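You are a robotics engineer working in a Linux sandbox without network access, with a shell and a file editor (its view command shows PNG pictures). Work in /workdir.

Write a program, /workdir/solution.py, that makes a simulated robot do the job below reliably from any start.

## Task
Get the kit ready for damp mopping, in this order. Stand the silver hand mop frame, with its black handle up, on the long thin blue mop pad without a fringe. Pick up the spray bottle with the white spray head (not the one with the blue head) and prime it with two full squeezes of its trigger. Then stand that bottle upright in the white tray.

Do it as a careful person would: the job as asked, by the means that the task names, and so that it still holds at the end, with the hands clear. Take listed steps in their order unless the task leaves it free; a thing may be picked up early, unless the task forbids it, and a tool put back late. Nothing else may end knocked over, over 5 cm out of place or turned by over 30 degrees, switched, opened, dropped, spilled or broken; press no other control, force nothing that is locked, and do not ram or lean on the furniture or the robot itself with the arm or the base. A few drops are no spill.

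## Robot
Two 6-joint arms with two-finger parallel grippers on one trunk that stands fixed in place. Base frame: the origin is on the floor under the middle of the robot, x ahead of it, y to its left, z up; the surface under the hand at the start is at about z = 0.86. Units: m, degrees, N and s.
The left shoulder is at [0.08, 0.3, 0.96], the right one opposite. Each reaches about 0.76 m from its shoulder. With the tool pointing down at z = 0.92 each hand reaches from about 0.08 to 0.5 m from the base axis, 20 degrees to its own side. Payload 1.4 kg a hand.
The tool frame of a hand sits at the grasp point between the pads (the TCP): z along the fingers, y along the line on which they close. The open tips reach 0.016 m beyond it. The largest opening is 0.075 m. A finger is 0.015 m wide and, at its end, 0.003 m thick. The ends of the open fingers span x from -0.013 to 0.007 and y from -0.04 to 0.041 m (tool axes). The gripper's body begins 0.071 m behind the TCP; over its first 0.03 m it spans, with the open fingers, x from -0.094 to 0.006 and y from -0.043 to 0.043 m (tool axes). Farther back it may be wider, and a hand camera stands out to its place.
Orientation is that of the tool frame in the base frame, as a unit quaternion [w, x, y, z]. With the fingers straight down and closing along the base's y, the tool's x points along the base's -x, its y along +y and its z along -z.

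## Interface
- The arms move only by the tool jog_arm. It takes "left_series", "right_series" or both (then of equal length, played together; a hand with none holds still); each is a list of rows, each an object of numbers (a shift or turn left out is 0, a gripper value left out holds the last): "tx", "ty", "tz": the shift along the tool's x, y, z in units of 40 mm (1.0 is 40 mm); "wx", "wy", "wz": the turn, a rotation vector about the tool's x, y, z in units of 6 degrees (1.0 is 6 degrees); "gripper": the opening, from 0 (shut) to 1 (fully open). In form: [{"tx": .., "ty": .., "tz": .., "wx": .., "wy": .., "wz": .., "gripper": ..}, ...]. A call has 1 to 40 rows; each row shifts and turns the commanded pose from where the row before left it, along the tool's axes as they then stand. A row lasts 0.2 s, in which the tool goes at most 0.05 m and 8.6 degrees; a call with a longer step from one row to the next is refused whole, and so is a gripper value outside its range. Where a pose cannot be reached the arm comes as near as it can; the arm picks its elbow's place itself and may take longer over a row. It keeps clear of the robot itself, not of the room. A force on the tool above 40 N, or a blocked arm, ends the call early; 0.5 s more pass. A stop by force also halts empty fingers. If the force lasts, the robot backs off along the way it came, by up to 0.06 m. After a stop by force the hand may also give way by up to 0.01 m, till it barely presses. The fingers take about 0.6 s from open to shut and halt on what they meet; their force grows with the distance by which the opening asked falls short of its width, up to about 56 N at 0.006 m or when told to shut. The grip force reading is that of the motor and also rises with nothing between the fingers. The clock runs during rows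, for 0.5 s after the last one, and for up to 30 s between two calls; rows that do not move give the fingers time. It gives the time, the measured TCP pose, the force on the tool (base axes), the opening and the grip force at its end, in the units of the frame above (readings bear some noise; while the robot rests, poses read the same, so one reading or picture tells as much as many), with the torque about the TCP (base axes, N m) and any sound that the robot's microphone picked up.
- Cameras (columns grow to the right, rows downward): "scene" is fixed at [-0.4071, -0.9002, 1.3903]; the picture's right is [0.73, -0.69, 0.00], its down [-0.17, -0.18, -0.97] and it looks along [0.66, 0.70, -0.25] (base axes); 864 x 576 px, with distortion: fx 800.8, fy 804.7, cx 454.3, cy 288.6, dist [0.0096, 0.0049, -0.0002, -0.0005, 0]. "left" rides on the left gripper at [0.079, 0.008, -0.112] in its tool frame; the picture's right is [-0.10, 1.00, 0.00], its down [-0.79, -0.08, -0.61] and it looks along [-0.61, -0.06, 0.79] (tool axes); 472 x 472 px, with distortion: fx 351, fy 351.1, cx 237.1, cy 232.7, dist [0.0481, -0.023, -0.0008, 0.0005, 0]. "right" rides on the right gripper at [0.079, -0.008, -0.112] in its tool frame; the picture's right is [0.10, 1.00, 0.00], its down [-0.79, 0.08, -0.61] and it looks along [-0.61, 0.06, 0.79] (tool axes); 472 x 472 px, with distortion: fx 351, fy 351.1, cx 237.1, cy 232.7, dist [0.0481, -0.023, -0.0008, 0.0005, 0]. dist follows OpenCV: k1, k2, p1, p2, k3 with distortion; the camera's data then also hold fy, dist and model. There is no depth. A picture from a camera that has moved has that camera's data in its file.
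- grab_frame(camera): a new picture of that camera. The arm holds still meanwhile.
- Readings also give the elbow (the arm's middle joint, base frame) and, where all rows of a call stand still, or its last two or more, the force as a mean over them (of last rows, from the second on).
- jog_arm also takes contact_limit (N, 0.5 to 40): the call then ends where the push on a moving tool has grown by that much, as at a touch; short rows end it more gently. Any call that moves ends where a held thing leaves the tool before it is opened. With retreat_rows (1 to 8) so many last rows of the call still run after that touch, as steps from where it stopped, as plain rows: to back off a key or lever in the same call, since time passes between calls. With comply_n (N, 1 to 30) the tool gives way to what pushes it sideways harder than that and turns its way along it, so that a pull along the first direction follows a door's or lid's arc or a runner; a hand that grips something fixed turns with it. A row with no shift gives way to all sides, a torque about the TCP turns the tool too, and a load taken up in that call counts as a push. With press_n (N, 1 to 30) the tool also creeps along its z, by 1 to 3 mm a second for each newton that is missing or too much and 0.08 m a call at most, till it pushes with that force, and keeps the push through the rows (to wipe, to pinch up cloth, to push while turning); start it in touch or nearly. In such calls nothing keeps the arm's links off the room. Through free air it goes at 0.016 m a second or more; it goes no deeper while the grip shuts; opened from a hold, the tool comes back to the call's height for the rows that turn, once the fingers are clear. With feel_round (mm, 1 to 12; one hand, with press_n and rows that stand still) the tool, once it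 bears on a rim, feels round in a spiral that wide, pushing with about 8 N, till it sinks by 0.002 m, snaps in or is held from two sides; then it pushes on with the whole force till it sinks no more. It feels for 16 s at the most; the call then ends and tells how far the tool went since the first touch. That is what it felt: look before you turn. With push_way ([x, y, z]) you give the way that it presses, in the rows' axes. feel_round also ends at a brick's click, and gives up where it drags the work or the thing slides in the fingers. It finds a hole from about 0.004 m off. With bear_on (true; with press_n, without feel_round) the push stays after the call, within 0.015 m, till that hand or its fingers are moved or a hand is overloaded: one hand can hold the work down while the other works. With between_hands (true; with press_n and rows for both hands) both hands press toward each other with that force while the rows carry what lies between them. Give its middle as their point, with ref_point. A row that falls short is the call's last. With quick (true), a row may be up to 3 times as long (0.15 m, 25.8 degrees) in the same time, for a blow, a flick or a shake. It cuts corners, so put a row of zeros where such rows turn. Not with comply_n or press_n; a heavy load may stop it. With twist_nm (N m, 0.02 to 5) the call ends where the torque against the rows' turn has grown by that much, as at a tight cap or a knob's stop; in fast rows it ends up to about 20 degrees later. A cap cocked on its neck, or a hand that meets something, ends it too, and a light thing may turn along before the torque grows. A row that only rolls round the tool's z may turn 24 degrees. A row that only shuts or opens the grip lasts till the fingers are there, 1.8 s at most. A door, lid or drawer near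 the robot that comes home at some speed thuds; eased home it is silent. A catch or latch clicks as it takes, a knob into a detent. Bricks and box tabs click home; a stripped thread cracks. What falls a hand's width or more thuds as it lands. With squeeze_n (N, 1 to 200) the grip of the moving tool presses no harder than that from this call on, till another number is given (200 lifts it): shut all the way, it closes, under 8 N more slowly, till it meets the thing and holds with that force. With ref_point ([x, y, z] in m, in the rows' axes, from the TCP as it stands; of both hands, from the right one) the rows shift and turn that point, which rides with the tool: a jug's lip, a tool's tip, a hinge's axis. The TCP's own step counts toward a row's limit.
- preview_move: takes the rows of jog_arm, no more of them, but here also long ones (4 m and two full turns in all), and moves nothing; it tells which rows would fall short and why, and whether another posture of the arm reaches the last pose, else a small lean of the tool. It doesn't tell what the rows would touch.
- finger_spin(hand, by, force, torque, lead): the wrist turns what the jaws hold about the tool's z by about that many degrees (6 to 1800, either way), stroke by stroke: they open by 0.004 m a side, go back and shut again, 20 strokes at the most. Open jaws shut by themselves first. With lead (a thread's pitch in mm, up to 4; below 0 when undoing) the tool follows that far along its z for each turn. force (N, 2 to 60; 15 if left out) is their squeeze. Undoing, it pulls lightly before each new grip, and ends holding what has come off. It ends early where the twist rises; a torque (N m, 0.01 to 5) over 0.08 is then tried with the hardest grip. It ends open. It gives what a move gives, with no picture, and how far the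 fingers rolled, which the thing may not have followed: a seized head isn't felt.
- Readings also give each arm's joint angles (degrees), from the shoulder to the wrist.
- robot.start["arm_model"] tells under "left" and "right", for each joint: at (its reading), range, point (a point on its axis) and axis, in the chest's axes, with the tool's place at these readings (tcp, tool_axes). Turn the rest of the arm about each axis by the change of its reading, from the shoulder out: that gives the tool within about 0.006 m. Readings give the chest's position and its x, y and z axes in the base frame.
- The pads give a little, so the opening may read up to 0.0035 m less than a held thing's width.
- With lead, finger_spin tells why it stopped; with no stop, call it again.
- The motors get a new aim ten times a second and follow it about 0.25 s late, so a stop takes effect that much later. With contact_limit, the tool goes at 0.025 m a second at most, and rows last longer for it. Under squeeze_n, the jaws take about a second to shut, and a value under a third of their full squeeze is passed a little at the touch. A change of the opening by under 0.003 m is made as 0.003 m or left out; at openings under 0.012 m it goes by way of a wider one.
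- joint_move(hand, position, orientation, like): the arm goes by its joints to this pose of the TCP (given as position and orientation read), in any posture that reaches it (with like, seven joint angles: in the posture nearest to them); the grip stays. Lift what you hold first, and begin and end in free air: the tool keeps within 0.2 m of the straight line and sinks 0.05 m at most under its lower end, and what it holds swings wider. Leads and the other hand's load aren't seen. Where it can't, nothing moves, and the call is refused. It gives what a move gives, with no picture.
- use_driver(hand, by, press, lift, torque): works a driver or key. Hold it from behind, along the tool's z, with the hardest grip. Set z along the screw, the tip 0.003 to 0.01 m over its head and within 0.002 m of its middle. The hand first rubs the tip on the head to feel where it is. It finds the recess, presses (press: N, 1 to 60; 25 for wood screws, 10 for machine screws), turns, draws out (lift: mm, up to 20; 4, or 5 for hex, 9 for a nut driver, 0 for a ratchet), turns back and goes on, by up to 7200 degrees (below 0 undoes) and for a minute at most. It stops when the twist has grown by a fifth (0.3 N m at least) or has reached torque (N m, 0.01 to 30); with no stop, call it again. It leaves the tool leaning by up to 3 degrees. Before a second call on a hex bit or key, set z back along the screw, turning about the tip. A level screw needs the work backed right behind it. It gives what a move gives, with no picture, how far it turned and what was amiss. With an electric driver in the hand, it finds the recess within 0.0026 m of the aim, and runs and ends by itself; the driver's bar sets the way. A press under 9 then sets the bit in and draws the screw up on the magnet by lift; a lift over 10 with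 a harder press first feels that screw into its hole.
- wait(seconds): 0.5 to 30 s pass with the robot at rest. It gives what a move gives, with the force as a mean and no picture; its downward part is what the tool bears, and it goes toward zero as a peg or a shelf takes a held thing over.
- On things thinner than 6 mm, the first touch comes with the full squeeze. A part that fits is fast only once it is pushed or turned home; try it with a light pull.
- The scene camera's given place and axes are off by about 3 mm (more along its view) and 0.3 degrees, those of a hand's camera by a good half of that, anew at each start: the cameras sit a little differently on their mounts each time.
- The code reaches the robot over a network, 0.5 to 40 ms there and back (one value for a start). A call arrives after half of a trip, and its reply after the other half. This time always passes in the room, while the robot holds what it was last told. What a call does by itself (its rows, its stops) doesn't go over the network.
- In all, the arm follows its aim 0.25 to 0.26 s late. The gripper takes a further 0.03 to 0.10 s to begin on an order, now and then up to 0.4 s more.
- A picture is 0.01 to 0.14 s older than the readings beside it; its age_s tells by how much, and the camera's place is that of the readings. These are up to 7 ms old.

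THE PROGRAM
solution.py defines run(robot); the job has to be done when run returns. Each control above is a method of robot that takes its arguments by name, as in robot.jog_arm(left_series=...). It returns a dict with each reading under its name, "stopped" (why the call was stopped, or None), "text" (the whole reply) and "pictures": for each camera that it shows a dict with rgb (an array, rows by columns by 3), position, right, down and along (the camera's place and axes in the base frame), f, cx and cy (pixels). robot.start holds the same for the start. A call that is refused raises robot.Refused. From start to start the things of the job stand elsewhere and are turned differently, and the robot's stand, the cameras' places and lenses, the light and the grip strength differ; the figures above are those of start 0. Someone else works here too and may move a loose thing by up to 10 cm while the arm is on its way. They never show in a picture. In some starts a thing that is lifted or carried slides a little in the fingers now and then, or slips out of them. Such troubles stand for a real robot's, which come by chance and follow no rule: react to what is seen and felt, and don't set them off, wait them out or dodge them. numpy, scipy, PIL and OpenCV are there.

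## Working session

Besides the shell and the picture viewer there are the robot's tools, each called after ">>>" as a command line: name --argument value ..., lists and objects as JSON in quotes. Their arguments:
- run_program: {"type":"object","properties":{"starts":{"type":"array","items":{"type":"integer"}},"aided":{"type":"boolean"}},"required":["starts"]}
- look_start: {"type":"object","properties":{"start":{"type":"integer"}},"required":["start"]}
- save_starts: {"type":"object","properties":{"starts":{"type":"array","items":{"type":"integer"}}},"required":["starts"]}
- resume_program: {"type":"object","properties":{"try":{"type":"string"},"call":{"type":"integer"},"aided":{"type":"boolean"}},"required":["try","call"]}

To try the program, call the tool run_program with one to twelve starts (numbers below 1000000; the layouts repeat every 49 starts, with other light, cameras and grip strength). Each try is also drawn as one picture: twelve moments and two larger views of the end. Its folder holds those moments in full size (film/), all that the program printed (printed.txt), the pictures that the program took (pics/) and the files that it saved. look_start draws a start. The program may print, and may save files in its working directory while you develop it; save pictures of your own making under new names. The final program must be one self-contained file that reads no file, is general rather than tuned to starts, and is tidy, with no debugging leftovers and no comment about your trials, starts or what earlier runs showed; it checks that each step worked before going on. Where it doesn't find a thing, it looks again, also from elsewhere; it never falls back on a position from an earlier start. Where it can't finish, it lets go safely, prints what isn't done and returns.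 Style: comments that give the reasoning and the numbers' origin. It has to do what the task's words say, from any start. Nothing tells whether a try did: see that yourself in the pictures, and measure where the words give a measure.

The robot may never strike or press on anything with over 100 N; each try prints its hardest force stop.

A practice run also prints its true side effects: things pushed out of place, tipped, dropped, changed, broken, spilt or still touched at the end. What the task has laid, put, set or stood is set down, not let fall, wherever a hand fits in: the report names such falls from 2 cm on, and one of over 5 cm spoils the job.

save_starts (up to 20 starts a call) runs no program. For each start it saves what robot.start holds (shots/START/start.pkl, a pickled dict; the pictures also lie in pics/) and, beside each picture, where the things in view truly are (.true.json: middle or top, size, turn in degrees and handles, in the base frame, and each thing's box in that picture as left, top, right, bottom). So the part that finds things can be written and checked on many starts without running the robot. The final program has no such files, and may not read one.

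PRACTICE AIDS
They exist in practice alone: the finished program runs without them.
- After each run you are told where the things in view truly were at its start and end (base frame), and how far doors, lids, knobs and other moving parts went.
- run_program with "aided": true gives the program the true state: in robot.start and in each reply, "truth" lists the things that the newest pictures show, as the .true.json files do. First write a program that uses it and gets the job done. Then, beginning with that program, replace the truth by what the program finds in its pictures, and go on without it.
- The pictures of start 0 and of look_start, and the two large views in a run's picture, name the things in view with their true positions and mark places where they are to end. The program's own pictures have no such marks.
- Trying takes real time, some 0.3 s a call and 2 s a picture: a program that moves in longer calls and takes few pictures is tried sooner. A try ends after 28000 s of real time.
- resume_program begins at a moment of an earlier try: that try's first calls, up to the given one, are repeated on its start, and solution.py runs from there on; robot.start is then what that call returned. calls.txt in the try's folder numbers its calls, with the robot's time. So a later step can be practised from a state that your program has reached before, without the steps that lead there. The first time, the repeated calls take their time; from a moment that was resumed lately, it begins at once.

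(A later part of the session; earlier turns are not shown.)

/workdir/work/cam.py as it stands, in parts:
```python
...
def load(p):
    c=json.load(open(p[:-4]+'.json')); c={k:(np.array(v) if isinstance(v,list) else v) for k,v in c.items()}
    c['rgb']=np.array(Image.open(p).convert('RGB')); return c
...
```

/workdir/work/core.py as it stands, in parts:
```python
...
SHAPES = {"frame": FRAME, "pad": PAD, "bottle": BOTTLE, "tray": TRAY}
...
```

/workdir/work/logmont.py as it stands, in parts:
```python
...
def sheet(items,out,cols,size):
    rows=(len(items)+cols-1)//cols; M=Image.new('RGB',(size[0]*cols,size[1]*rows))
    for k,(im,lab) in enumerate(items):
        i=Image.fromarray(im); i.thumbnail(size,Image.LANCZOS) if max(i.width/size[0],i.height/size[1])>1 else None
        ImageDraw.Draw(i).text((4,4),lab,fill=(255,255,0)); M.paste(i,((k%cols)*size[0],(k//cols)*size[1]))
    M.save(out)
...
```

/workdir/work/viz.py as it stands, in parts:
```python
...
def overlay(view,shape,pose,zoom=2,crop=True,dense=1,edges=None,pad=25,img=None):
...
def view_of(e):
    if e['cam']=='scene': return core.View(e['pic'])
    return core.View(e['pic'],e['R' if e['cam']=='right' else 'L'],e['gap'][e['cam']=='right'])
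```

```bash
cd /workdir; cat work/src/50_job*
```

```text
# ---------------------------------------------------------------------------
# The job. Each round looks first and then does what is still missing.
# ---------------------------------------------------------------------------

SHAPES = {"frame": FRAME, "pad": PAD, "bottle": BOTTLE, "tray": TRAY}
GRIPPED_AT = {"frame": HANDLE, "pad": 0, "bottle": COLLAR, "tray": 0}
FOUND = 0.36  # a thing in sight matches by 0.45 to 0.7, an outline on other things by 0.3 at most
ROUNDS = 7

# At rest the arms are out of the scene camera's way. The lookouts show the counter to a hand's camera.
REST = {"left": shift(0.22, 0.42, 1.07) @ aimed(30, 60), "right": shift(0.22, -0.42, 1.07) @ aimed(-30, 60)}
LOOKOUTS = {
    "ahead right": ("right", shift(0.25, -0.3, 1.12) @ aimed(0, 65)),
    "across right": ("right", shift(0.24, -0.2, 1.14) @ aimed(35, 55)),
    "far across right": ("right", shift(0.25, -0.1, 1.14) @ aimed(55, 50)),
    "ahead left": ("left", shift(0.25, 0.3, 1.12) @ aimed(0, 65)),
    "across left": ("left", shift(0.24, 0.2, 1.14) @ aimed(-35, 55)),
}
BEST_SEEN_FROM = {
    "frame": ("ahead right", "across right", "across left"),
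    "pad": ("ahead right", "across right", "across left"),
    "bottle": ("across right", "across left", "ahead left", "ahead right"),
    "tray": ("ahead left", "far across right", "across right", "across left"),
}


class Job:
    def __init__(self, robot):
        self.robot = robot
        self.arms = {side: Arm(robot, side) for side in ("left", "right")}
        self.things = {}  # where each thing was last seen
        self.held = {}  # for a hand that holds something: the thing, and the tool's pose where it stood
        self.nearest = None  # from this x on the counter is known to be there
        self.squeezes = 0
        self.setbacks = 0

    # Looking

    def view(self, camera):
        picture = self.robot.grab_frame(camera=camera)["pictures"][camera]
        arm = self.arms.get(camera)
        return View(picture, arm.pose, arm.gap) if arm else View(picture)

    def views(self, name):
        """Pictures that may show a thing: the scene camera's, and a free hand's from the lookouts.

        After every second setback a hand looks first, in case the scene camera has misled.
        """
        lookouts = [LOOKOUTS[key] for key in BEST_SEEN_FROM[name] if LOOKOUTS[key][0] not in self.held]
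        lookouts.insert(self.setbacks % 2, None)
        for lookout in lookouts + [None]:
            if lookout is None:
                yield self.view("scene")
            else:
                side, pose = lookout
                self.arms[side].move(pose, 1.0, swing=True)
                view = self.view(side)
                self.arms[side].move(REST[side], swing=True)
                yield view

    def spot(self, view, name):
        """The thing's pose anywhere on the counter within the arms' reach, or None."""
        search = Search(view, SHAPES[name], standing(0.55, 0, 90))
        if name != "bottle":
            pose, match = search.best((0.25, 0.65), 90)
            return pose if match > FOUND else None
        # The bottle is round: first its place, then its heading.
        pose, _ = search.best((0.25, 0.65), 10)
        pose, match = Search(view, BOTTLE, upright(pose, COLLAR)).best(0.025, 180)
        return pose if match > FOUND and has_white_head(view, pose) else None

    def note(self, name, pose):
        pose = upright(pose, GRIPPED_AT[name])
        if name != "bottle" and heading_of(pose) < 0:  # these look the same from both ends
            pose = pose @ turn("z", 180)
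        self.things[name] = pose
        return pose

    def find(self, name):
        for view in self.views(name):
            pose = self.spot(view, name)
            if pose is not None:
                return self.note(name, pose)
        raise Trouble(f"the {name} is not to be seen")

    def follow(self, arm, name, guess, afresh=False):
        """The thing's pose as the hand's camera has it, with the hand's own error in it.

        The hand's pose is read some degrees off, so only this tells where the fingers must go.
        From one look to the next that error changes little.
        """
        view = self.view(arm.side)
        pose, match = (guess, 0) if afresh else Search(view, SHAPES[name], guess, 0.5).best(0.005, 4)
        if match < FOUND + 0.08:
            pose, match = Search(view, SHAPES[name], guess).best(0.05, 20)
        if match < FOUND:
            raise Trouble(f"the {name} is not where it was")
        return pose

    # Taking and setting down

    def sight(self, arm, name, thing, grip, opening):
        """Swing to a good hand's length short of the grip, and look from there."""
        arm.move(drawn_in(arm.side, thing @ grip @ back(0.09)), opening, swing=True)
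        return self.follow(arm, name, thing, afresh=True)

    def steer(self, arm, name, thing, grip, within):
        """Bring the tool to the grip by eye; gives the thing's pose as last seen."""
        first = thing @ grip
        for _ in range(5):
            arm.move(thing @ grip, step=0.02)
            arm.settle(within / 2)
            thing = self.follow(arm, name, thing)
            if apart(first, thing @ grip)[0] > 0.01 + within:
                raise Trouble(f"the {name} has moved, or the hand pushes it")
            miss = between(thing @ grip, arm.pose)[:3, 3]
            if np.linalg.norm(miss * (1, 1, 0.5)) < within:  # the depth matters less
                return thing
        raise Trouble(f"the {arm.side} hand does not get into line with the {name}")

    def close_in(self, arm, name, thing, grip, within):
        for standoff, allowed in ((0.085, 0.025), (0.04, within + 0.001), (0, within)):
            thing = self.steer(arm, name, thing, grip @ back(standoff), allowed)
        return thing

    def take(self, arm, name, thing, grip, width):
        """Grip a thing in sight. Gives the lean that the hand's error lends to it as it stands."""
        thing = self.close_in(arm, name, thing, grip, 0.004)
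        arm.fingers(0.0)
        if not width - 0.005 < arm.gap < width + 0.003:  # the pads give by up to 0.0035
            raise Trouble(f"the fingers have not got the {name} right")
        self.held[arm.side] = name, arm.goal
        return between(upright(thing, GRIPPED_AT[name]), thing)

    def grip_now(self, arm, name, grip):
        """How the thing sits in the fingers, where it may have slid."""
        seen, match = Search(self.view(arm.side), SHAPES[name], arm.pose @ np.linalg.inv(grip), 0.8).best(0.01, 5)
        return between(seen, arm.pose) if match > FOUND else grip

    def put_down(self, arm, tool):
        """Lower a held thing and ease off the arm's lift, so that it sinks until the thing is borne."""
        arm.plan(shift(z=-0.002) @ tool, step=0.012).plan(load=0, step=0.02).play()
        if arm.pose[2, 3] > tool[2, 3] + 0.025:
            raise Trouble("something is in the way below")
        arm.move(arm.pose, trim=np.zeros(3))  # no strain is left to flick the thing when the fingers open
        arm.fingers(0.85)
        del self.held[arm.side]
        arm.move(arm.goal @ back(0.08), step=0.015)

    def rest(self, arm):
        arm.plan(drawn_in(arm.side, arm.goal)).plan(REST[arm.side], swing=True).play()

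    def rise(self):
        """From the start, low among the things, straight up and then to rest."""
        for side, arm in self.arms.items():
            x, y, z = arm.pose[:3, 3]
            if z < COUNTER + 0.1:
                outward = math.degrees(math.atan2(y - BASE[side][1], x - BASE[side][0]))
                arm.plan(shift(z=0.03) @ arm.pose).plan(shift(x, y, COUNTER + 0.16) @ aimed(outward, 65))
            arm.move(REST[side], swing=True)

    def withdraw(self, arm):
        """Open the hand and back out the way it points, as far as the arm can."""
        arm.fingers(1.0)
        if arm.goal[0, 3] > 0.3:
            for distance in (0.08, 0.05, 0.02):
                if leeway(arm.side, arm.goal @ back(distance)) > 0:
                    arm.move(arm.goal @ back(distance), step=0.015)
                    break
            if leeway(arm.side, drawn_in(arm.side, arm.goal)) > 0:
                arm.plan(drawn_in(arm.side, arm.goal))
        arm.move(REST[arm.side], swing=True)

    def still_holds(self, arm):
        arm.reply = self.robot.wait(seconds=0.5)
        if arm.gap < 0.012:  # all that is gripped is wider
            self.held.pop(arm.side, None)
        return arm.side in self.held

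    def put_back(self, arm, carry):
        """Set a held thing down where it stood, or failing that straight below."""
        name, home = self.held[arm.side]
        lift = arm.pose[2, 3] - home[2, 3]
        if carry and apart(arm.pose, home)[0] > 0.02:
            high = shift(z=OVER_RIM if name == "bottle" and lift > 0.06 else 0.03) @ home
            arm.plan(shift(z=high[2, 3] - arm.goal[2, 3]) @ arm.goal, load=WEIGHT[name]).plan(high, step=0.02)
        self.put_down(arm, shift(z=home[2, 3] - arm.goal[2, 3]) @ arm.goal)

    def clear_hands(self):
        """Let go of what is still held, and bring both hands to rest, the empty one first."""
        for arm in sorted(self.arms.values(), key=lambda arm: arm.side in self.held):
            for attempt in range(4):
                try:
                    if self.still_holds(arm):
                        self.put_back(arm, carry=attempt < 2)
                    self.withdraw(arm)
                    break
                except (Trouble, self.robot.Refused) as trouble:
                    print(f"While clearing the {arm.side} hand: {trouble}")

    # The frame

    def frame_and_pad(self):
        """The pad's pose as seen from the frame. Both come from one picture, so that its error drops out."""
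        for view in self.views("frame"):
            frame = self.spot(view, "frame")
            if frame is None:
                continue
            frame = frame @ turn("z", 180 * (heading_of(frame) < 0))
            view.cover(FRAME, frame, 3)
            pad, match = Search(view, PAD, frame @ shift(z=-PAD_TOP), 0.2).best(0.05, 15)
            if match < FOUND or np.linalg.norm((pad - frame)[:2, 3]) > 0.06:
                pad = self.spot(view, "pad")
            if pad is not None:
                self.note("frame", frame)
                self.note("pad", pad)
                return between(upright(frame, 0), upright(pad, 0))
        return between(self.find("frame"), self.find("pad"))

    def seat_frame(self):
        """True if the frame stands on the pad; if not, it is put there."""
        offset = self.frame_and_pad()
        ends = place(np.linalg.inv(offset), [(end * HALF_SIZE["frame"][0], 0, 0) for end in (-1, 1)])
        # The pad is as long as the frame and 0.03 wider on each side.
        if abs(ends[:, 0].mean()) < 0.025 and np.abs(ends[:, 1]).max() < 0.025:
            return True
        arm, frame, pad = self.arms["right"], self.things["frame"], self.things["pad"]
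        if self.nearest is None:
            self.nearest = frame[0, 3]
        bottle = self.find("bottle")
        grip = plan_handle(frame, pad)
        frame = self.sight(arm, "frame", frame, grip, 1.0)
        lean = self.take(arm, "frame", frame, grip, 0.022)
        frame = upright(arm.goal @ np.linalg.inv(lean @ grip), HANDLE)
        if np.linalg.norm(offset[:2, 3]) < 0.06:  # a short way is better known than the pad's place
            goal = frame @ offset
            goal = goal @ turn("z", 180 * (heading_of(goal) < 0))
        else:
            goal = shift(z=PAD_TOP) @ pad
        self.carry_frame(arm, lean @ grip, frame, goal, bottle)
        view = self.view("scene")
        view.cover(FRAME, Search(view, FRAME, shift(z=0.035) @ goal, 3).best(0.02, 5)[0], 4)
        view.cover(gripper(arm.gap), arm.pose, 8)
        moved, match = Search(view, PAD, pad).best(0.12, 30)
        if match > FOUND and apart(moved, pad)[0] > 0.035:
            goal, frame = shift(z=PAD_TOP) @ self.note("pad", moved), goal
            self.carry_frame(arm, lean @ grip, frame, goal, bottle)
        tool = goal @ lean @ self.grip_now(arm, "frame", grip)
        arm.move(shift(z=0.025) @ tool, step=0.015)
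        arm.settle(0.004)
        self.put_down(arm, tool)
        self.rest(arm)
        return False

    def carry_frame(self, arm, grip, start, goal, bottle):
        """Carry the frame low to over its goal, far enough to the right for its end to pass the bottle."""
        (x, y), high = goal[:2, 3], COUNTER + 0.04
        if min(start[0, 3], x) - 0.1 < bottle[0, 3] < max(start[0, 3], x) + 0.1:
            y = min(y, bottle[1, 3] - HALF_SIZE["frame"][0] - BOTTLE_RADIUS - 0.045)
        arm.plan(standing(*start[:2, 3], heading_of(start), high) @ grip, load=WEIGHT["frame"], step=0.02)
        for spot in ((start[0, 3], y), (x, y), goal[:2, 3]):
            arm.plan(standing(*spot, heading_of(goal), high) @ grip, step=0.02)
        arm.play()

    # The bottle

    def turn_bottle(self, bottle):
        """Turn the bottle by its collar so that the left hand can get behind its head."""
        nearest = np.clip(self.nearest or bottle[0, 3], 0.44, max(0.44, bottle[0, 3]))
        side, grip, _ = plan_turn(bottle, self.things, nearest, ("right", "left"))
        arm = self.arms[side]
        seen = self.sight(arm, "bottle", bottle, grip, 0.8)
        _, grip, stand = plan_turn(self.note("bottle", seen), self.things, nearest, (side,))
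        lean = self.take(arm, "bottle", seen, grip, 0.0335)
        tool = stand @ lean @ grip
        # One call for all of it: level and loaded, the wrist sags too far to pause on the way.
        arm.plan(shift(z=0.03) @ arm.goal, load=WEIGHT["bottle"], step=0.025).plan(shift(z=0.025) @ tool, step=0.025)
        self.put_down(arm, tool)
        seen = self.follow(arm, "bottle", stand @ lean, afresh=True)
        self.rest(arm)
        return self.note("bottle", seen)

    def pick_up_bottle(self, bottle):
        """Get the bottle's head into the left hand; gives the grip, with the hand's error in it."""
        arm = self.arms["left"]
        for _ in range(4):
            room, grip = plan_hold(bottle)
            if room > 5:
                seen = self.sight(arm, "bottle", bottle, grip, 0.8)
                bottle = self.note("bottle", seen)
                room, grip = plan_hold(bottle)
                if room > 3:
                    return self.take(arm, "bottle", seen, grip, 0.024) @ grip
                arm.move(REST["left"], swing=True)
            bottle = self.turn_bottle(bottle)
        raise Trouble("the left hand cannot get behind the bottle")

    def prime(self, grip):
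        left, right = self.arms["left"], self.arms["right"]
        tool = plan_priming(self.things["bottle"], self.things, grip) @ grip
        left.plan(shift(z=tool[2, 3] - left.goal[2, 3]) @ left.goal, load=WEIGHT["bottle"], step=0.02)
        left.plan(tool, step=0.02).play()
        for _ in range(4):
            try:
                bottle = self.sight(right, "bottle", left.pose @ np.linalg.inv(grip), PINCH, 1.0)
                bottle = self.close_in(right, "bottle", bottle, PINCH, 0.003)
                self.squeeze(right)
                if self.squeezes < 2:
                    self.steer(right, "bottle", bottle, PINCH, 0.003)
                    self.squeeze(right)
            except Trouble as trouble:
                print(f"Priming: {trouble}")
            self.withdraw(right)
            if not self.still_holds(left):
                raise Trouble("the bottle has left the fingers")
            if self.squeezes >= 2:
                return
        raise Trouble("the trigger does not go home")

    def squeeze(self, arm):
        """One stroke. The collar's finger stays put as the trigger gives, so the hand follows by half the stroke."""
        pinch = arm.goal
        arm.plan(pinch @ shift(y=0.007)).fingers(0.0)
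        full = "click" in arm.reply["text"] or 0.046 < arm.gap < 0.0495
        self.squeezes += full
        arm.plan(pinch).fingers(1.0)
        if not full:
            raise Trouble("that was no full squeeze")

    def stand_in_tray(self, grip):
        arm = self.arms["left"]
        tray = self.find("tray")
        for _ in range(3):
            tool = plan_stand(tray, grip) @ grip
            high = shift(z=OVER_RIM) @ tool
            arm.plan(shift(z=high[2, 3] - arm.goal[2, 3]) @ arm.goal, load=WEIGHT["bottle"], step=0.02)
            arm.plan(high, step=0.02).play()
            before, tray = tray, self.find("tray")
            if np.linalg.norm((tray - before)[:2, 3]) < 0.03:
                self.put_down(arm, tool)
                self.rest(arm)
                return
        raise Trouble("the tray does not stay in one place")

    def serve_bottle(self):
        """True if the bottle stands primed in the tray; if not, what is missing is done."""
        tray, bottle = self.find("tray"), self.find("bottle")
        # Only an upright bottle is found, and its middle is 0.04 inside or outside the tray's rim.
        if self.squeezes >= 2 and (np.abs(between(tray, bottle)[:2, 3]) < HALF_SIZE["tray"]).all():
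            return True
        grip = self.pick_up_bottle(bottle)
        if self.squeezes < 2:
            self.prime(grip)
        self.stand_in_tray(grip)
        return False

    def achieve(self, step):
        """Repeat a step until it finds its work done."""
        for _ in range(ROUNDS):
            try:
                if step():
                    return True
            except (Trouble, self.robot.Refused) as trouble:
                print(f"Looking again, since {trouble}")
                self.setbacks += 1
                self.clear_hands()
        return False


def run(robot):
    job = Job(robot)
    job.achieve(lambda: job.rise() or True)
    if not job.achieve(job.seat_frame):
        print("Not done: the frame is not on the pad, and the bottle is neither primed nor in the tray.")
    elif not job.achieve(job.serve_bottle):
        print(f"Not done: the bottle does not stand in the tray; it has had {job.squeezes} of 2 squeezes.")
    elif not job.achieve(job.seat_frame):
        print("Not done: the frame is no longer on the pad.")
    else:
        print("Done: the frame stands on the pad, and the primed bottle in the tray.")
```

```bash
cd /workdir; cat work/devrun.py work/rep.py work/t6.py work/viz.py work/logmont.py work/data.py work/build.py; ls runs | tail -20; cat runs/019_start21/dev.txt | tail -60; cat runs/019_start21/printed.txt
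```

```text
import sys; sys.path.insert(0,'/workdir/work')
import core, pickle, time, numpy as np, traceback
from probe1 import true_pose, NAMES
np.set_printoptions(precision=3,suppress=True,linewidth=200)
def run(robot,entry=None):
    f=open('dev.txt','w'); P=lambda *a: print(*a,file=f,flush=True)
    T={}; last={}; log=[]; st=dict(n=0,t=0,calls=0)
    SH={id(v):k for k,v in core.SHAPES.items()}
    def truth(x):
        st['n']+=1
        for t in x.get('truth') or []: T[t['name']]=dict(t,n=st['n'])
        for n in NAMES:
            if NAMES[n] in T:
                Q=true_pose(T,n)
                if n not in last or core.apart(Q,last[n])[0]>.004 or core.apart(Q,last[n])[1]>3:
                    P('      TRUE',n,Q[:3,3],'hd %.0f lean %.0f'%(core.heading_of(Q),core.lean_of(Q))); last[n]=Q
    truth(robot.start)
    class R:
        Refused=robot.Refused; start=robot.start
        def __getattr__(s,k):
            def call(**kw):
                st['calls']+=1; x=getattr(robot,k)(**kw); st['t']=x.get('t',st['t'])
                ex=[l for l in x.get('text','').split('\n') if 'heard' in l or 'reach' in l]
                if x.get('stopped') or ex: P('    !',st['calls'],x.get('stopped'),[l[:130] for l in ex])
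                if k=='grab_frame':
                    truth(x); j=st['job']
                    log.append(dict(cam=kw['camera'],tag=sys._getframe(2).f_code.co_name,pic=x['pictures'][kw['camera']],T=dict(T),L=j.arms['left'].pose,R=j.arms['right'].pose,gap=(j.arms['left'].gap,j.arms['right'].gap),fits=[]))
                return x
            return call
    ob=core.Search.best
    def best(s,stray,sw):
        Q,m=ob(s,stray,sw); n=SH[id(s.shape)]; e=log[-1]; e['fits'].append((n,Q,m,s.guess,stray,sw))
        h=core.GRIPPED_AT[n]; d=1000*(core.place(Q,(0,0,h))-core.place(s.guess,(0,0,h)))
        P('    see',len(log)-1,e['cam'][0],n,'%.2f'%m,Q[:3,3] if np.ndim(stray) else d.round(1),'hd %.0f lean %.0f'%(core.heading_of(Q),core.lean_of(Q))); return Q,m
    core.Search.best=best
    def wrap(name):
        o=getattr(core.Job,name)
        def w(s,*a,**k):
            st['job']=s; arm=a[0] if a and isinstance(a[0],core.Arm) else None
            if not arm: P(name,'call',st['calls'],'t',st['t'])
            try: r=o(s,*a,**k)
            except Exception as e: P('  X',name,repr(e)); raise
            if arm: P('  ',name,arm.side[0],st['calls'],'miss',(1000*(arm.pose-arm.goal)[:3,3]).round(1),'%.1f'%core.apart(arm.pose,arm.goal)[1],'trim',(1000*arm.trim).round(0),'lead %.0f'%(1000*core.apart(arm.pose,arm.command)[0]),'gap',arm.gap)
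            return r
        setattr(core.Job,name,w)
    for n in 'rise seat_frame serve_bottle turn_bottle pick_up_bottle prime stand_in_tray clear_hands steer take put_down rest squeeze carry_frame withdraw'.split(): wrap(n)
    of=core.Arm.fingers
    def fingers(s,o):
        of(s,o)
        if o==0: P('    shut',s.side[0],s.gap,s.reply[s.side+'_grip_force'])
    core.Arm.fingers=fingers
    t=time.process_time()
    try: (entry or core.run)(R())
    except Exception: P(traceback.format_exc()); print('EXC')
    finally:
        P('end calls',st['calls'],'t',st['t'],'cpu %.0f'%(time.process_time()-t),'pics',len(log)); pickle.dump(log,open('log.pkl','wb'))
import sys,glob,re,pickle
sys.path.insert(0,'/workdir/work')
import numpy as np
for r in sorted(glob.glob('/workdir/runs/%s_start*'%sys.argv[1])):
    L=open(r+'/dev.txt').read().split('\n')
    sc={}
    for l in L:
        m=re.match(r'\s+see \d+ (\w) (\w+) ([\d.]+)',l)
        if m: sc.setdefault(m[1]+m[2][0],[]).append(float(m[3]))
    ev=[l.strip()[:110] for l in L if (l.strip().startswith('!') and 'click' not in l) or l.strip().startswith('X') and l.split()[1] in('seat_frame','serve_bottle','steer','squeeze')]
    print(r.split('/')[-1],L[-2][4:],'clicks',sum('click' in l for l in L),'gaps',[l.split()[2] for l in L if 'shut' in l],{k:min(v) for k,v in sc.items()})
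    for e in ev: print('     ',e)
import sys; sys.path.insert(0,'/workdir/work')
from core import *
import data, time
from fitshape import tp
np.set_printoptions(precision=2,suppress=True,linewidth=170)
rng=np.random.default_rng(int(sys.argv[1])); D=float(sys.argv[1])>0
for e in data.shots():
    try: th={n:upright(tp(e,n),0) for n in('bottle','pad','tray','frame')}
    except KeyError: print(e['id'],'missing'); continue
    B=th['bottle']; t=time.process_time()
    if D:
        for _ in range(50):
            a=rng.uniform(0,6.3); B=shift(.1*np.cos(a),.1*np.sin(a))@th['bottle']@turn('z',rng.uniform(-30,30))
            if clear_way(th,B,B): break
    s='%s B %s'%(e['id'],B[:2,3]); bad=False
    g=plan_handle(th['frame'],th['pad']); r=min(ease('right',p@g,.1) for p in(th['frame'],th['pad'])); s+=' h%.0f'%r; bad|=r<5
    try:
        for k in range(4):
            room,grip=plan_hold(B)
            if room>5: break
            side,g,st=plan_turn(B,th,np.clip(th['frame'][0,3],.44,max(.44,B[0,3])),('right','left'))
            r=min(ease(side,B@g,.09),ease(side,st@g,.07)); far=leeway(side,drawn_in(side,B@g@back(.09)))
            s+=' | %s sl %.0f r%.0f far%.0f -> %s %.0f'%(side[0],math.degrees(math.atan2(-g[1,2],g[0,2])),r,far,st[:2,3],heading_of(st)); B=st; bad|=r<7 or k>0 or far<3
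        P=plan_priming(B,th,grip); r=min(leeway('left',P@grip),leeway('right',P@PINCH,drawn_in('right',P@PINCH@back(.09)))); S=plan_stand(th['tray'],grip)
        s+=' | hold %.0f p%.0f | prime %s %.0f r%.0f ov%.0f | tray r%.0f ov%.0f %.1fs'%(room,-math.degrees(math.asin(grip[2,2])),P[:3,3],heading_of(P),r,overload(P@grip),ease('left',S@grip,.08),overload(shift(z=OVER_RIM)@S@grip),time.process_time()-t)
        bad|=room<8 or r<9 or P[2,3]>.93 or overload(P@grip)>0
    except Trouble as x: s+=' TROUBLE '+str(x); bad=True
    if bad or e['id'] in('s0','s1'): print(s)
import sys; sys.path.insert(0,'/workdir/work')
import core, numpy as np, cv2
from logmont import sheet
def overlay(view,shape,pose,zoom=2,crop=True,dense=1,edges=None,pad=25,img=None):
    rgb=view.picture['rgb'].copy() if img is None else img
    rgb[view.open==0]=rgb[view.open==0]//2+np.array([0,0,40],np.uint8)
    if edges: 
        for t in edges: rgb[view.distances(t).min(0)==0]=(0,255,255)
    im=cv2.resize(rgb,None,fx=zoom,fy=zoom,interpolation=cv2.INTER_CUBIC)
    if pose is None: return im
    for p in shape: p.samples*=dense
    o=core.Outline(view,shape,pose)
    for p in shape: p.samples//=dense
    uv=view.pixels(core.place(pose,o.points)); g,s=o.gaps(pose[None])
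    for (u,v),gg,ss in zip(uv,g[0],s[0]):
        if ss: cv2.circle(im,(int((u+.5)*zoom*16-8),int((v+.5)*zoom*16-8)),16 if zoom>1.4 else 12,(0,255,0) if gg<1.6 else (255,0,0),-1,cv2.LINE_AA,4)
    if crop and s[0].any():
        q=uv[s[0]>0]; a=np.maximum((q.min(0)-pad)*zoom,0).astype(int); b=((q.max(0)+pad)*zoom).astype(int); im=im[a[1]:b[1],a[0]:b[0]]
    return np.ascontiguousarray(im)
def view_of(e):
    if e['cam']=='scene': return core.View(e['pic'])
    return core.View(e['pic'],e['R' if e['cam']=='right' else 'L'],e['gap'][e['cam']=='right'])
import sys,pickle
from PIL import Image, ImageDraw
def sheet(items,out,cols,size):
    rows=(len(items)+cols-1)//cols; M=Image.new('RGB',(size[0]*cols,size[1]*rows))
    for k,(im,lab) in enumerate(items):
        i=Image.fromarray(im); i.thumbnail(size,Image.LANCZOS) if max(i.width/size[0],i.height/size[1])>1 else None
        ImageDraw.Draw(i).text((4,4),lab,fill=(255,255,0)); M.paste(i,((k%cols)*size[0],(k//cols)*size[1]))
    M.save(out)
if __name__=='__main__':
    log=pickle.load(open(sys.argv[1]+'/log.pkl','rb')); sel=sys.argv[4:]
    items=[(e['pic']['rgb'],'%d %s %s'%(k,e['cam'],e['tag'])) for k,e in enumerate(log) if (str(k) in sel) or ('hand' in sel and e['cam']!='scene') or ('scene' in sel and e['cam']=='scene')]
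    w=int(sys.argv[3]); sheet(items,'/workdir/work/m1.png',int(sys.argv[2]),(w,w*2//3 if all('scene' in l for _,l in items) else w))
import pickle,glob
def logs(pat='runs/01[34]_start*'):
    for r in sorted(glob.glob('/workdir/'+pat)):
        try: log=pickle.load(open(r+'/log.pkl','rb'))
        except Exception: continue
        name=r.split('start')[-1]; stage='frame'
        for k,e in enumerate(log):
            if e['tag'].startswith('bottle_'):
                stage='head' if e['cam']=='left' else ('pinch' if stage in('head','pinch') else 'collar')
                e['tag']=stage+e['tag'][6:]
            e['id']='%s/%d'%(name,k); yield e
def shots():
    import json
    for k in range(51):
        try: s=pickle.load(open('/workdir/shots/%d/start.pkl'%k,'rb'))
        except Exception: continue
        T={}
        for f in glob.glob('/workdir/shots/%d/pics/*.true.json'%k):
            j=json.load(open(f))
            for t in (j if isinstance(j,list) else j.get('things',j.get('truth'))): T[t['name']]=t
        yield dict(id='s%d'%k,cam='scene',tag='start',pic=s['pictures']['scene'],T=T)
import glob
def build(out):
    open(out,'w').write(''.join(open(f).read() for f in sorted(glob.glob('/workdir/work/src/*.py'))).rstrip('\n')+'\n')
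if __name__=='__main__':
    import sys
    build('/workdir/work/core.py')
    if len(sys.argv)>1: build(sys.argv[1])
014_start102
014_start105
014_start108
014_start112
014_start119
014_start120
014_start126
014_start130
014_start138
014_start143
014_start98
015_start119
015_start143
016_start25
017_start25
018_start25
019_start119
019_start143
019_start21
019_start25
    see 59 l bottle 0.52 [-1.8  2.8  1.5] hd -24 lean 4
   steer l 221 miss [-0.6  1.  -0.3] 0.2 trim [ 1. -2. -3.] lead 5 gap 0.0595
    see 60 l bottle 0.55 [-2.6  1.4  0.3] hd -25 lean 3
   steer l 225 miss [ 0.9 -0.2  1.3] 0.7 trim [ 1. -3. -4.] lead 6 gap 0.0595
    shut l 0.023 56.2
   take l 226 miss [1.1 0.2 1.3] 0.8 trim [ 1. -3. -4.] lead 6 gap 0.023
stand_in_tray call 226 t 442.1
    see 61 s tray 0.50 [0.425 0.198 0.859] hd 93 lean 0
  X stand_in_tray Trouble('the left hand cannot reach [ 0.52 -0.11  1.23]')
  X serve_bottle Trouble('the left hand cannot reach [ 0.52 -0.11  1.23]')
clear_hands call 227 t 442.1
   withdraw r 230 miss [ 0.1 -1.8 -0.4] 0.3 trim [0. 0. 0.] lead 2 gap 0.0749
   put_down l 235 miss [ 4.4  0.1 -2.1] 0.5 trim [0. 0. 0.] lead 5 gap 0.0637
   withdraw l 238 miss [2.7 3.  2.5] 0.8 trim [0. 0. 0.] lead 5 gap 0.0749
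serve_bottle call 238 t 464.4
    see 62 l tray 0.25 [0.732 0.223 0.871] hd -179 lean 4
    see 63 s tray 0.50 [0.424 0.197 0.859] hd 93 lean 0
    see 64 r bottle 0.42 [ 0.512 -0.082  0.888] hd 55 lean 4
    see 64 r bottle 0.58 [-1.5 -0.8 27. ] hd -20 lean 4
pick_up_bottle call 245 t 479.1
    see 65 l bottle 0.59 [ 16.1 -29.2   4.7] hd -23 lean 3
    see 66 l bottle 0.58 [ 0.5  7.6 -2.6] hd -23 lean 4
   steer l 249 miss [-1.4  1.3  3. ] 0.6 trim [0. 0. 0.] lead 4 gap 0.0598
    see 67 l bottle 0.53 [-2.2  3.3  2. ] hd -24 lean 3
   steer l 252 miss [-0.3  1.3 -1. ] 0.2 trim [ 1. -1. -3.] lead 4 gap 0.0598
    see 68 l bottle 0.53 [-2.1  1.6  0. ] hd -24 lean 3
   steer l 255 miss [0.7 0.  1.5] 0.5 trim [ 2. -3. -2.] lead 5 gap 0.0598
    shut l 0.023 56.2
   take l 256 miss [1.6 0.6 2.4] 0.6 trim [ 2. -3. -2.] lead 6 gap 0.023
stand_in_tray call 256 t 496.9
    see 69 r tray 0.54 [0.427 0.227 0.893] hd 95 lean 4
  X stand_in_tray Trouble('the left hand cannot reach [ 0.52 -0.11  1.23]')
  X serve_bottle Trouble('the left hand cannot reach [ 0.52 -0.11  1.23]')
clear_hands call 259 t 505.7
   withdraw r 262 miss [ 1.7 -1.6  0.4] 0.5 trim [0. 0. 0.] lead 2 gap 0.0749
   put_down l 267 miss [ 2.6  0.8 -3.8] 0.8 trim [0. 0. 0.] lead 5 gap 0.0634
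   withdraw l 270 miss [2.4 3.  1.9] 0.5 trim [0. 0. 0.] lead 4 gap 0.0749
serve_bottle call 270 t 529.2
    see 70 s tray 0.50 [0.424 0.196 0.859] hd 93 lean 0
    see 71 s bottle 0.41 [ 0.503 -0.11   0.861] hd 91 lean 0
    see 71 s bottle 0.54 [-0.1  0.3  1.5] hd -23 lean 0
pick_up_bottle call 272 t 529.2
    see 72 l bottle 0.57 [ 13.2 -10.6   4. ] hd -23 lean 3
    see 73 l bottle 0.63 [ 0.6  7.1 -1.6] hd -22 lean 4
   steer l 276 miss [-2.8  2.7  3.5] 0.8 trim [0. 0. 0.] lead 5 gap 0.0602
    see 74 l bottle 0.54 [-4.1  3.5  0.7] hd -24 lean 3
   steer l 279 miss [-0.3  1.3  0.7] 0.4 trim [ 2. -1. -2.] lead 5 gap 0.0602
    see 75 l bottle 0.50 [1.2 1.4 1.8] hd -24 lean 3
   steer l 281 miss [-0.7  1.5  0.7] 0.2 trim [ 2. -1. -2.] lead 5 gap 0.0602
    shut l 0.023 56.3
   take l 282 miss [0.4 1.9 1.4] 0.2 trim [ 2. -1. -2.] lead 5 gap 0.023
stand_in_tray call 282 t 548.3
    see 76 s tray 0.51 [0.424 0.197 0.858] hd 93 lean 0
  X stand_in_tray Trouble('the left hand cannot reach [ 0.51 -0.11  1.23]')
  X serve_bottle Trouble('the left hand cannot reach [ 0.51 -0.11  1.23]')
clear_hands call 283 t 548.3
   withdraw r 286 miss [ 0.9 -1.7 -0.4] 0.4 trim [0. 0. 0.] lead 2 gap 0.0749
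   put_down l 291 miss [ 4.3  0.5 -3.2] 0.7 trim [0. 0. 0.] lead 5 gap 0.0637
   withdraw l 294 miss [3.  4.2 1.7] 0.6 trim [0. 0. 0.] lead 5 gap 0.0746
end calls 294 t 570.4 cpu 86 pics 77
Looking again, since the left hand cannot reach [ 0.5  -0.1   1.22]
Looking again, since the left hand cannot reach [ 0.5  -0.1   1.22]
Looking again, since the left hand cannot reach [ 0.5  -0.1   1.22]
Priming: the bottle has moved, or the hand pushes it
Looking again, since the tray does not stay in one place
Looking again, since the left hand cannot reach [ 0.52 -0.11  1.23]
Looking again, since the left hand cannot reach [ 0.52 -0.11  1.23]
Looking again, since the left hand cannot reach [ 0.51 -0.11  1.23]
Not done: the bottle does not stand in the tray; it has had 2 of 2 squeezes.
```

```bash
cd /workdir; grep -n "" runs/019_start21/dev.txt | sed -n 1,175p | cut -c1-150 | grep -v "steer\|withdraw"; ls runs/019_start21
```

```text
1:      TRUE frame [ 0.424 -0.362  0.86 ] hd 97 lean 0
2:      TRUE pad [ 0.6  -0.46  0.86] hd 88 lean 0
3:      TRUE bottle [ 0.55 -0.14  0.86] hd 90 lean 0
4:      TRUE tray [0.431 0.198 0.86 ] hd 3 lean 0
5:rise call 0 t 0
6:seat_frame call 2 t 10.1
7:    see 0 s frame 0.50 [ 0.423 -0.363  0.856] hd 95 lean 0
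8:    see 0 s pad 0.63 [168.9 -86.3   0.2] hd 88 lean 0
9:    see 0 s pad 0.65 [ 0.6   -0.461  0.857] hd 89 lean 0
10:    see 1 s bottle 0.51 [ 0.547 -0.142  0.86 ] hd 91 lean 0
11:    see 1 s bottle 0.51 [ 0.2 -0.3  0.1] hd 91 lean 0
12:    see 2 r frame 0.62 [11.3  5.9 10.5] hd 100 lean 5
13:    see 3 r frame 0.64 [-4.8 -5.8 -2.5] hd 99 lean 6
15:    see 4 r frame 0.65 [-4.5 -1.   0.2] hd 99 lean 5
17:    see 5 r frame 0.56 [-2.4 -0.2 -1.1] hd 99 lean 4
19:    shut r 0.0214 56.0
20:   take r 14 miss [ 0.3  0.  -1.7] 0.3 trim [ 0.  0. -3.] lead 2 gap 0.0214
21:   carry_frame r 15 miss [ 0.5 -1.2  5.3] 1.7 trim [ 0.  0. -3.] lead 39 gap 0.0211
22:      TRUE frame [ 0.599 -0.459  0.903] hd 87 lean 0
23:    see 6 s frame 0.52 [ -8.5   5.  -10.8] hd 86 lean 1
24:    see 6 s pad 0.52 [ 2.1 -7.2  1. ] hd 88 lean 0
25:    see 7 r frame 0.44 [-2.5  0.6 -0. ] hd 90 lean 4
26:   put_down r 23 miss [ 3.1  0.1 -2.2] 0.2 trim [0. 0. 0.] lead 4 gap 0.064
27:   rest r 24 miss [ 1.9  0.1 -1.5] 1.0 trim [0. 0. 0.] lead 2 gap 0.064
28:seat_frame call 24 t 54.0
29:      TRUE frame [ 0.606 -0.459  0.87 ] hd 85 lean 0
30:      TRUE pad [ 0.597 -0.456  0.86 ] hd 88 lean 0
31:    see 8 s frame 0.57 [ 0.605 -0.461  0.865] hd 86 lean 1
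32:    see 8 s pad 0.62 [-10.2  -1.1  -0.5] hd 88 lean 1
33:serve_bottle call 25 t 54.0
34:    see 9 s tray 0.52 [0.424 0.196 0.859] hd 93 lean 0
35:    see 10 s bottle 0.51 [ 0.547 -0.144  0.861] hd 91 lean 0
36:    see 10 s bottle 0.52 [-0.  -0.1  0.7] hd 91 lean 0
37:pick_up_bottle call 27 t 54.0
38:turn_bottle call 27 t 54.0
39:    see 11 r bottle 0.51 [-12.4   6.9  12.6] hd 92 lean 5
40:    see 12 r bottle 0.54 [ 0.3  0.8 -4.3] hd 92 lean 4
42:    see 13 r bottle 0.59 [-0.2 -3.3  0.4] hd 92 lean 5
44:    see 14 r bottle 0.54 [ 1.  -0.7  0.5] hd 92 lean 5
46:    shut r 0.032 56.3
47:   take r 37 miss [-0.1 -0.   1.3] 0.7 trim [ 3.  1. -3.] lead 5 gap 0.032
48:   put_down r 41 miss [ 2.8  1.8 -2.3] 0.3 trim [0. 0. 0.] lead 4 gap 0.064
49:      TRUE bottle [ 0.491 -0.096  0.86 ] hd -22 lean 0
50:    see 15 r bottle 0.58 [ -9.9 -15.4  -1. ] hd -21 lean 2
51:   rest r 43 miss [ 0.6 -0.4 -1.3] 0.7 trim [0. 0. 0.] lead 1 gap 0.064
52:    see 16 l bottle 0.58 [ 13.6 -16.1   2.1] hd -23 lean 3
53:    see 17 l bottle 0.56 [3.3 5.2 0.1] hd -22 lean 4
55:    see 18 l bottle 0.55 [-2.8  3.4  1.2] hd -23 lean 3
57:    see 19 l bottle 0.57 [-1.1  0.6  1. ] hd -24 lean 4
59:    shut l 0.023 56.0
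60:   take l 53 miss [0.7 0.7 1.9] 0.4 trim [ 2. -1. -1.] lead 3 gap 0.023
61:prime call 53 t 108.3
62:  X prime Trouble('the left hand cannot reach [ 0.5  -0.1   1.22]')
63:  X serve_bottle Trouble('the left hand cannot reach [ 0.5  -0.1   1.22]')
64:clear_hands call 53 t 108.3
66:   put_down l 61 miss [ 4.6 -1.6  0.2] 0.4 trim [0. 0. 0.] lead 5 gap 0.0637
68:serve_bottle call 64 t 128.9
69:    see 20 l tray 0.28 [0.795 0.185 0.85 ] hd 99 lean 1
70:    see 21 s tray 0.49 [0.425 0.195 0.859] hd 93 lean 0
71:    see 22 r bottle 0.43 [ 0.497 -0.072  0.887] hd 61 lean 4
72:    see 22 r bottle 0.58 [-1.6 -0.4 26.8] hd -18 lean 4
73:pick_up_bottle call 71 t 143.5
74:    see 23 l bottle 0.52 [ 15.1 -27.    2.5] hd -23 lean 3
75:    see 24 l bottle 0.57 [ 2.7  5.3 -0.2] hd -22 lean 4
77:    see 25 l bottle 0.54 [-3.7  3.7  1.1] hd -23 lean 3
79:    see 26 l bottle 0.56 [-0.5  1.5  0.9] hd -24 lean 3
80:    see 27 l bottle 0.57 [-0.1 -0.4  0.8] hd -23 lean 4
82:    shut l 0.023 55.8
83:   take l 88 miss [0.6 0.5 2. ] 0.7 trim [-0.  2. 10.] lead 8 gap 0.023
84:prime call 88 t 165.0
85:  X prime Trouble('the left hand cannot reach [ 0.5  -0.1   1.22]')
86:  X serve_bottle Trouble('the left hand cannot reach [ 0.5  -0.1   1.22]')
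87:clear_hands call 88 t 165.0
89:   put_down l 96 miss [ 3.1 -2.3 -1.1] 0.3 trim [0. 0. 0.] lead 4 gap 0.063
91:serve_bottle call 99 t 185.4
92:    see 28 s tray 0.48 [0.424 0.195 0.859] hd 93 lean 0
93:    see 29 s bottle 0.42 [ 0.489 -0.101  0.862] hd 94 lean 0
94:    see 29 s bottle 0.55 [0.  0.2 2. ] hd -22 lean 0
95:pick_up_bottle call 101 t 185.4
96:    see 30 l bottle 0.57 [10.8 -7.7  2.5] hd -22 lean 4
97:    see 31 l bottle 0.56 [1.4 6.1 0. ] hd -22 lean 4
99:    see 32 l bottle 0.56 [-1.5  2.   0.6] hd -23 lean 3
101:    see 33 l bottle 0.55 [-1.7  2.4  1.1] hd -24 lean 3
103:    shut l 0.023 55.7
104:   take l 112 miss [1.4 0.6 1.9] 0.4 trim [ 2. -2. -2.] lead 5 gap 0.023
105:prime call 112 t 204.2
106:  X prime Trouble('the left hand cannot reach [ 0.5  -0.1   1.22]')
107:  X serve_bottle Trouble('the left hand cannot reach [ 0.5  -0.1   1.22]')
108:clear_hands call 112 t 204.2
110:   put_down l 120 miss [ 4.7 -1.3 -0.8] 0.2 trim [0. 0. 0.] lead 5 gap 0.0637
112:serve_bottle call 123 t 224.7
113:    see 34 l tray 0.46 [0.438 0.186 0.861] hd 94 lean 2
114:    see 35 r bottle 0.45 [ 0.497 -0.074  0.887] hd 62 lean 3
115:    see 35 r bottle 0.57 [-4.9 -2.6 26.8] hd -17 lean 4
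116:pick_up_bottle call 129 t 237.6
117:    see 36 l bottle 0.60 [ 15.9 -24.2   2.7] hd -22 lean 4
118:    see 37 l bottle 0.54 [ 2.9  3.2 -0.4] hd -22 lean 3
120:    see 38 l bottle 0.58 [-5.   4.2  1.5] hd -23 lean 3
122:    see 39 l bottle 0.59 [0.5 1.1 0.9] hd -23 lean 4
124:    shut l 0.023 56.2
125:   take l 139 miss [ 0.9  0.3 -0.2] 0.4 trim [ 3. -2. -1.] lead 3 gap 0.023
126:prime call 139 t 254.5
127:      TRUE bottle [ 0.42  -0.018  0.952] hd -10 lean 1
128:    see 40 r bottle 0.54 [-28.2   3.9  10.5] hd -11 lean 5
129:    see 41 r bottle 0.50 [ 0.1 -2.7 -4.5] hd -12 lean 5
131:    see 42 r bottle 0.51 [ 0.6 -1.4  2.7] hd -12 lean 6
133:      TRUE bottle [ 0.428 -0.006  0.954] hd -7 lean 2
134:    see 43 r bottle 0.45 [ 5.8 11.2  2.8] hd -9 lean 7
137:      TRUE bottle [ 0.422 -0.015  0.953] hd -9 lean 2
138:    see 44 r bottle 0.53 [-29.2   2.    9.2] hd -11 lean 6
139:    see 45 r bottle 0.53 [ 0.7 -1.5 -3. ] hd -11 lean 6
141:    see 46 r bottle 0.49 [1.1 0.2 3.5] hd -12 lean 6
143:    see 47 r bottle 0.42 [ 1.1 -0.3  1.3] hd -11 lean 6
144:    see 47 r bottle 0.42 [ 1.1 -0.2  1.4] hd -11 lean 6
146:    ! 168 None ['heard: click']
147:    shut r 0.0493 54.8
148:   squeeze r 169 miss [ 1.9  0.1 -0.8] 0.6 trim [ 2.  2. -0.] lead 2 gap 0.0749
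149:    see 48 r bottle 0.42 [-1.1 -2.7  0.2] hd -12 lean 6
150:    see 48 r bottle 0.41 [-1.1 -2.8  0.1] hd -12 lean 6
151:    see 49 r bottle 0.42 [-0.1 -0.9 -1.6] hd -12 lean 6
152:    see 49 r bottle 0.42 [-0.1 -0.9 -1.6] hd -12 lean 6
154:    ! 178 None ['heard: click']
155:    shut r 0.049 56.1
156:   squeeze r 179 miss [-2.3 -2.   0.1] 0.4 trim [-1. -2.  1.] lead 2 gap 0.0749
158:stand_in_tray call 183 t 326.7
159:      TRUE bottle [ 0.417 -0.02   0.951] hd -10 lean 2
160:    see 50 r tray 0.43 [0.573 0.649 0.887] hd 70 lean 7
161:      TRUE bottle [0.528 0.575 0.958] hd 1 lean 2
162:    see 51 r tray 0.54 [0.425 0.227 0.894] hd 95 lean 4
163:      TRUE bottle [0.427 0.229 0.957] hd -29 lean 1
164:    see 52 r tray 0.32 [0.497 0.178 0.881] hd 5 lean 4
165:    see 53 s tray 0.54 [0.424 0.196 0.858] hd 93 lean 0
166:      TRUE bottle [0.423 0.196 0.956] hd -29 lean 1
167:    see 54 r tray 0.37 [0.484 0.219 0.848] hd 13 lean 9
168:  X stand_in_tray Trouble('the tray does not stay in one place')
169:  X serve_bottle Trouble('the tray does not stay in one place')
170:clear_hands call 200 t 390.0
172:   put_down l 209 miss [ 3.6  1.1 -3.5] 0.6 trim [0. 0. 0.] lead 5 gap 0.0634
174:serve_bottle call 212 t 422.0
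175:      TRUE bottle [ 0.505 -0.105  0.86 ] hd -23 lean 0
calls.txt
dev.txt
film
film.png
log.pkl
pics
printed.txt
solution.py
```

```bash
cd /workdir; cat > work/show.py <<'E'
import sys,pickle; sys.path.insert(0,'/workdir/work')
import core,numpy as np
from viz import *
run=sys.argv[1]; log=pickle.load(open('/workdir/runs/'+run+'/log.pkl','rb'))
items=[]
for k in map(int,sys.argv[2:]):
    e=log[k]; v=view_of(e)
    if e['fits']:
        n,Q,m=e['fits'][-1][:3]; im=overlay(v,core.SHAPES[n],Q,zoom=1,crop=False); lab='%d %s %s %.2f'%(k,e['cam'],n,m)
    else: im=e['pic']['rgb']; lab='%d'%k
    items.append((im,lab))
sheet(items,'/workdir/work/m1.png',min(3,len(items)),(560,472))
E
python3 work/show.py 019_start21 20 50 51 52 53 54
```

```text
(no output)
```

View /workdir/work/m1.png

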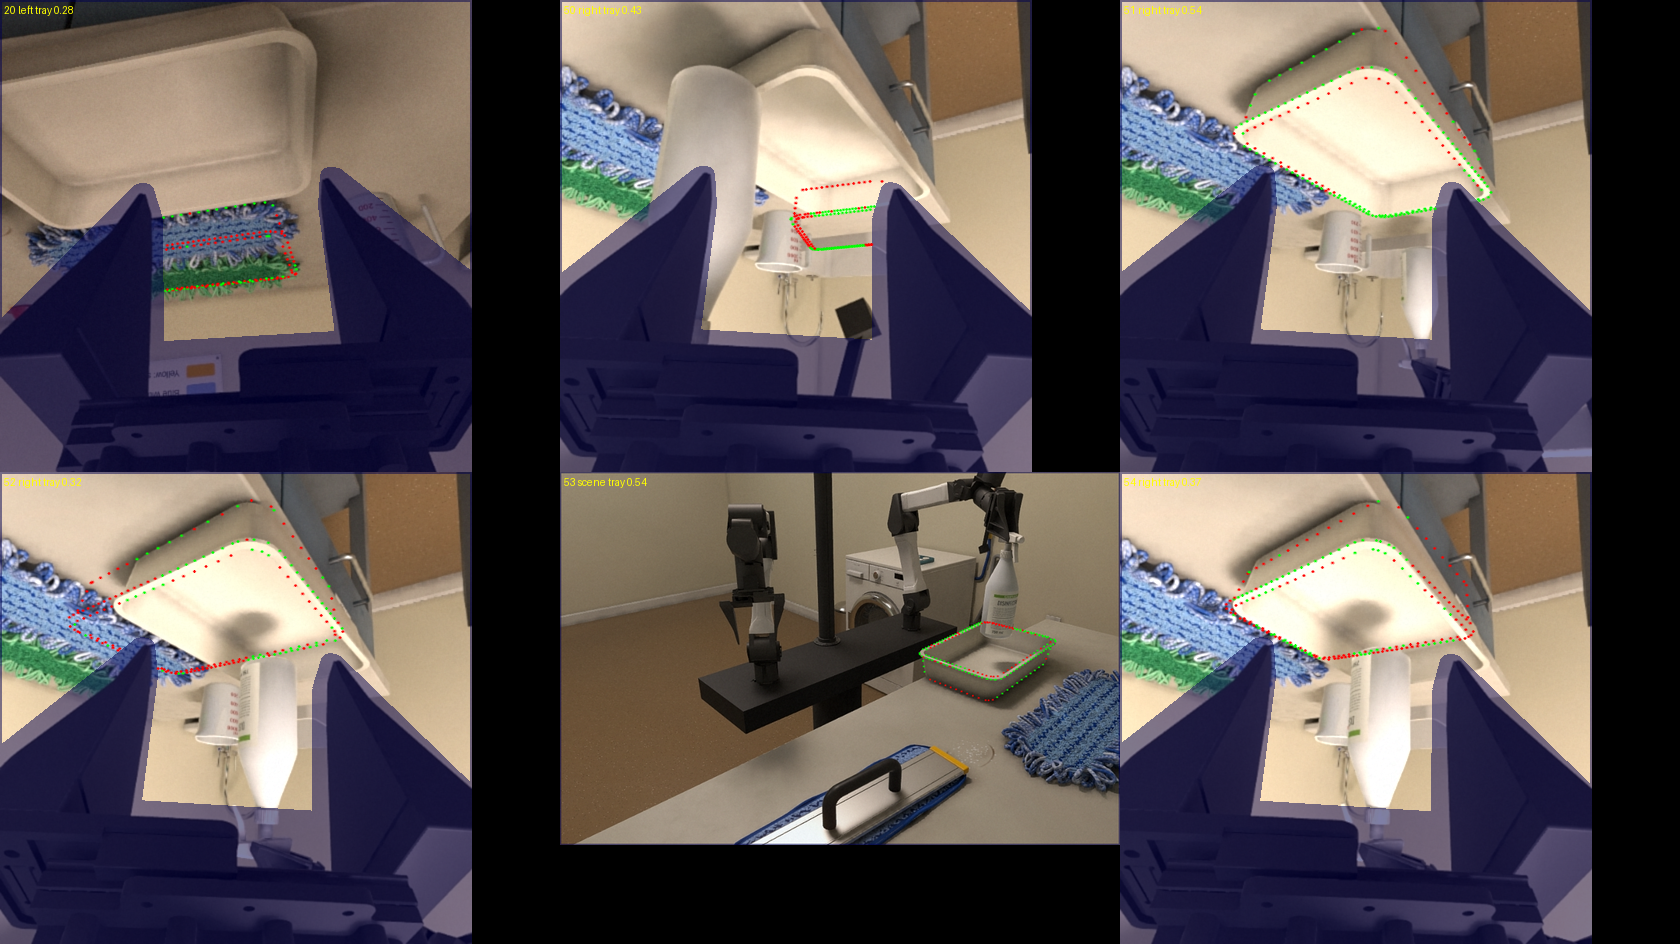

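```bash
cd /workdir; python3 work/show.py 019_start21 39 42 43 46 47 48; sed -n 126,146p runs/019_start21/dev.txt | cut -c1-140
```

```text
prime call 139 t 254.5
      TRUE bottle [ 0.42  -0.018  0.952] hd -10 lean 1
    see 40 r bottle 0.54 [-28.2   3.9  10.5] hd -11 lean 5
    see 41 r bottle 0.50 [ 0.1 -2.7 -4.5] hd -12 lean 5
   steer r 144 miss [-2.1 -1.   0. ] 0.2 trim [0. 0. 0.] lead 2 gap 0.0749
    see 42 r bottle 0.51 [ 0.6 -1.4  2.7] hd -12 lean 6
   steer r 148 miss [0.4 0.2 0.3] 0.8 trim [0. 1. 4.] lead 3 gap 0.0749
      TRUE bottle [ 0.428 -0.006  0.954] hd -7 lean 2
    see 43 r bottle 0.45 [ 5.8 11.2  2.8] hd -9 lean 7
  X steer Trouble('the bottle has moved, or the hand pushes it')
   withdraw r 156 miss [ 2.6  0.  -1.8] 0.5 trim [0. 0. 0.] lead 3 gap 0.0749
      TRUE bottle [ 0.422 -0.015  0.953] hd -9 lean 2
    see 44 r bottle 0.53 [-29.2   2.    9.2] hd -11 lean 6
    see 45 r bottle 0.53 [ 0.7 -1.5 -3. ] hd -11 lean 6
   steer r 161 miss [-3.3 -0.4 -0.1] 0.5 trim [0. 0. 0.] lead 3 gap 0.0749
    see 46 r bottle 0.49 [1.1 0.2 3.5] hd -12 lean 6
   steer r 164 miss [-1.2 -0.5  0.7] 0.2 trim [2. 0. 1.] lead 3 gap 0.0749
    see 47 r bottle 0.42 [ 1.1 -0.3  1.3] hd -11 lean 6
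    see 47 r bottle 0.42 [ 1.1 -0.2  1.4] hd -11 lean 6
   steer r 167 miss [ 0.2 -0.2  0.3] 0.6 trim [ 2.  2. -0.] lead 3 gap 0.0749
    ! 168 None ['heard: click']
```

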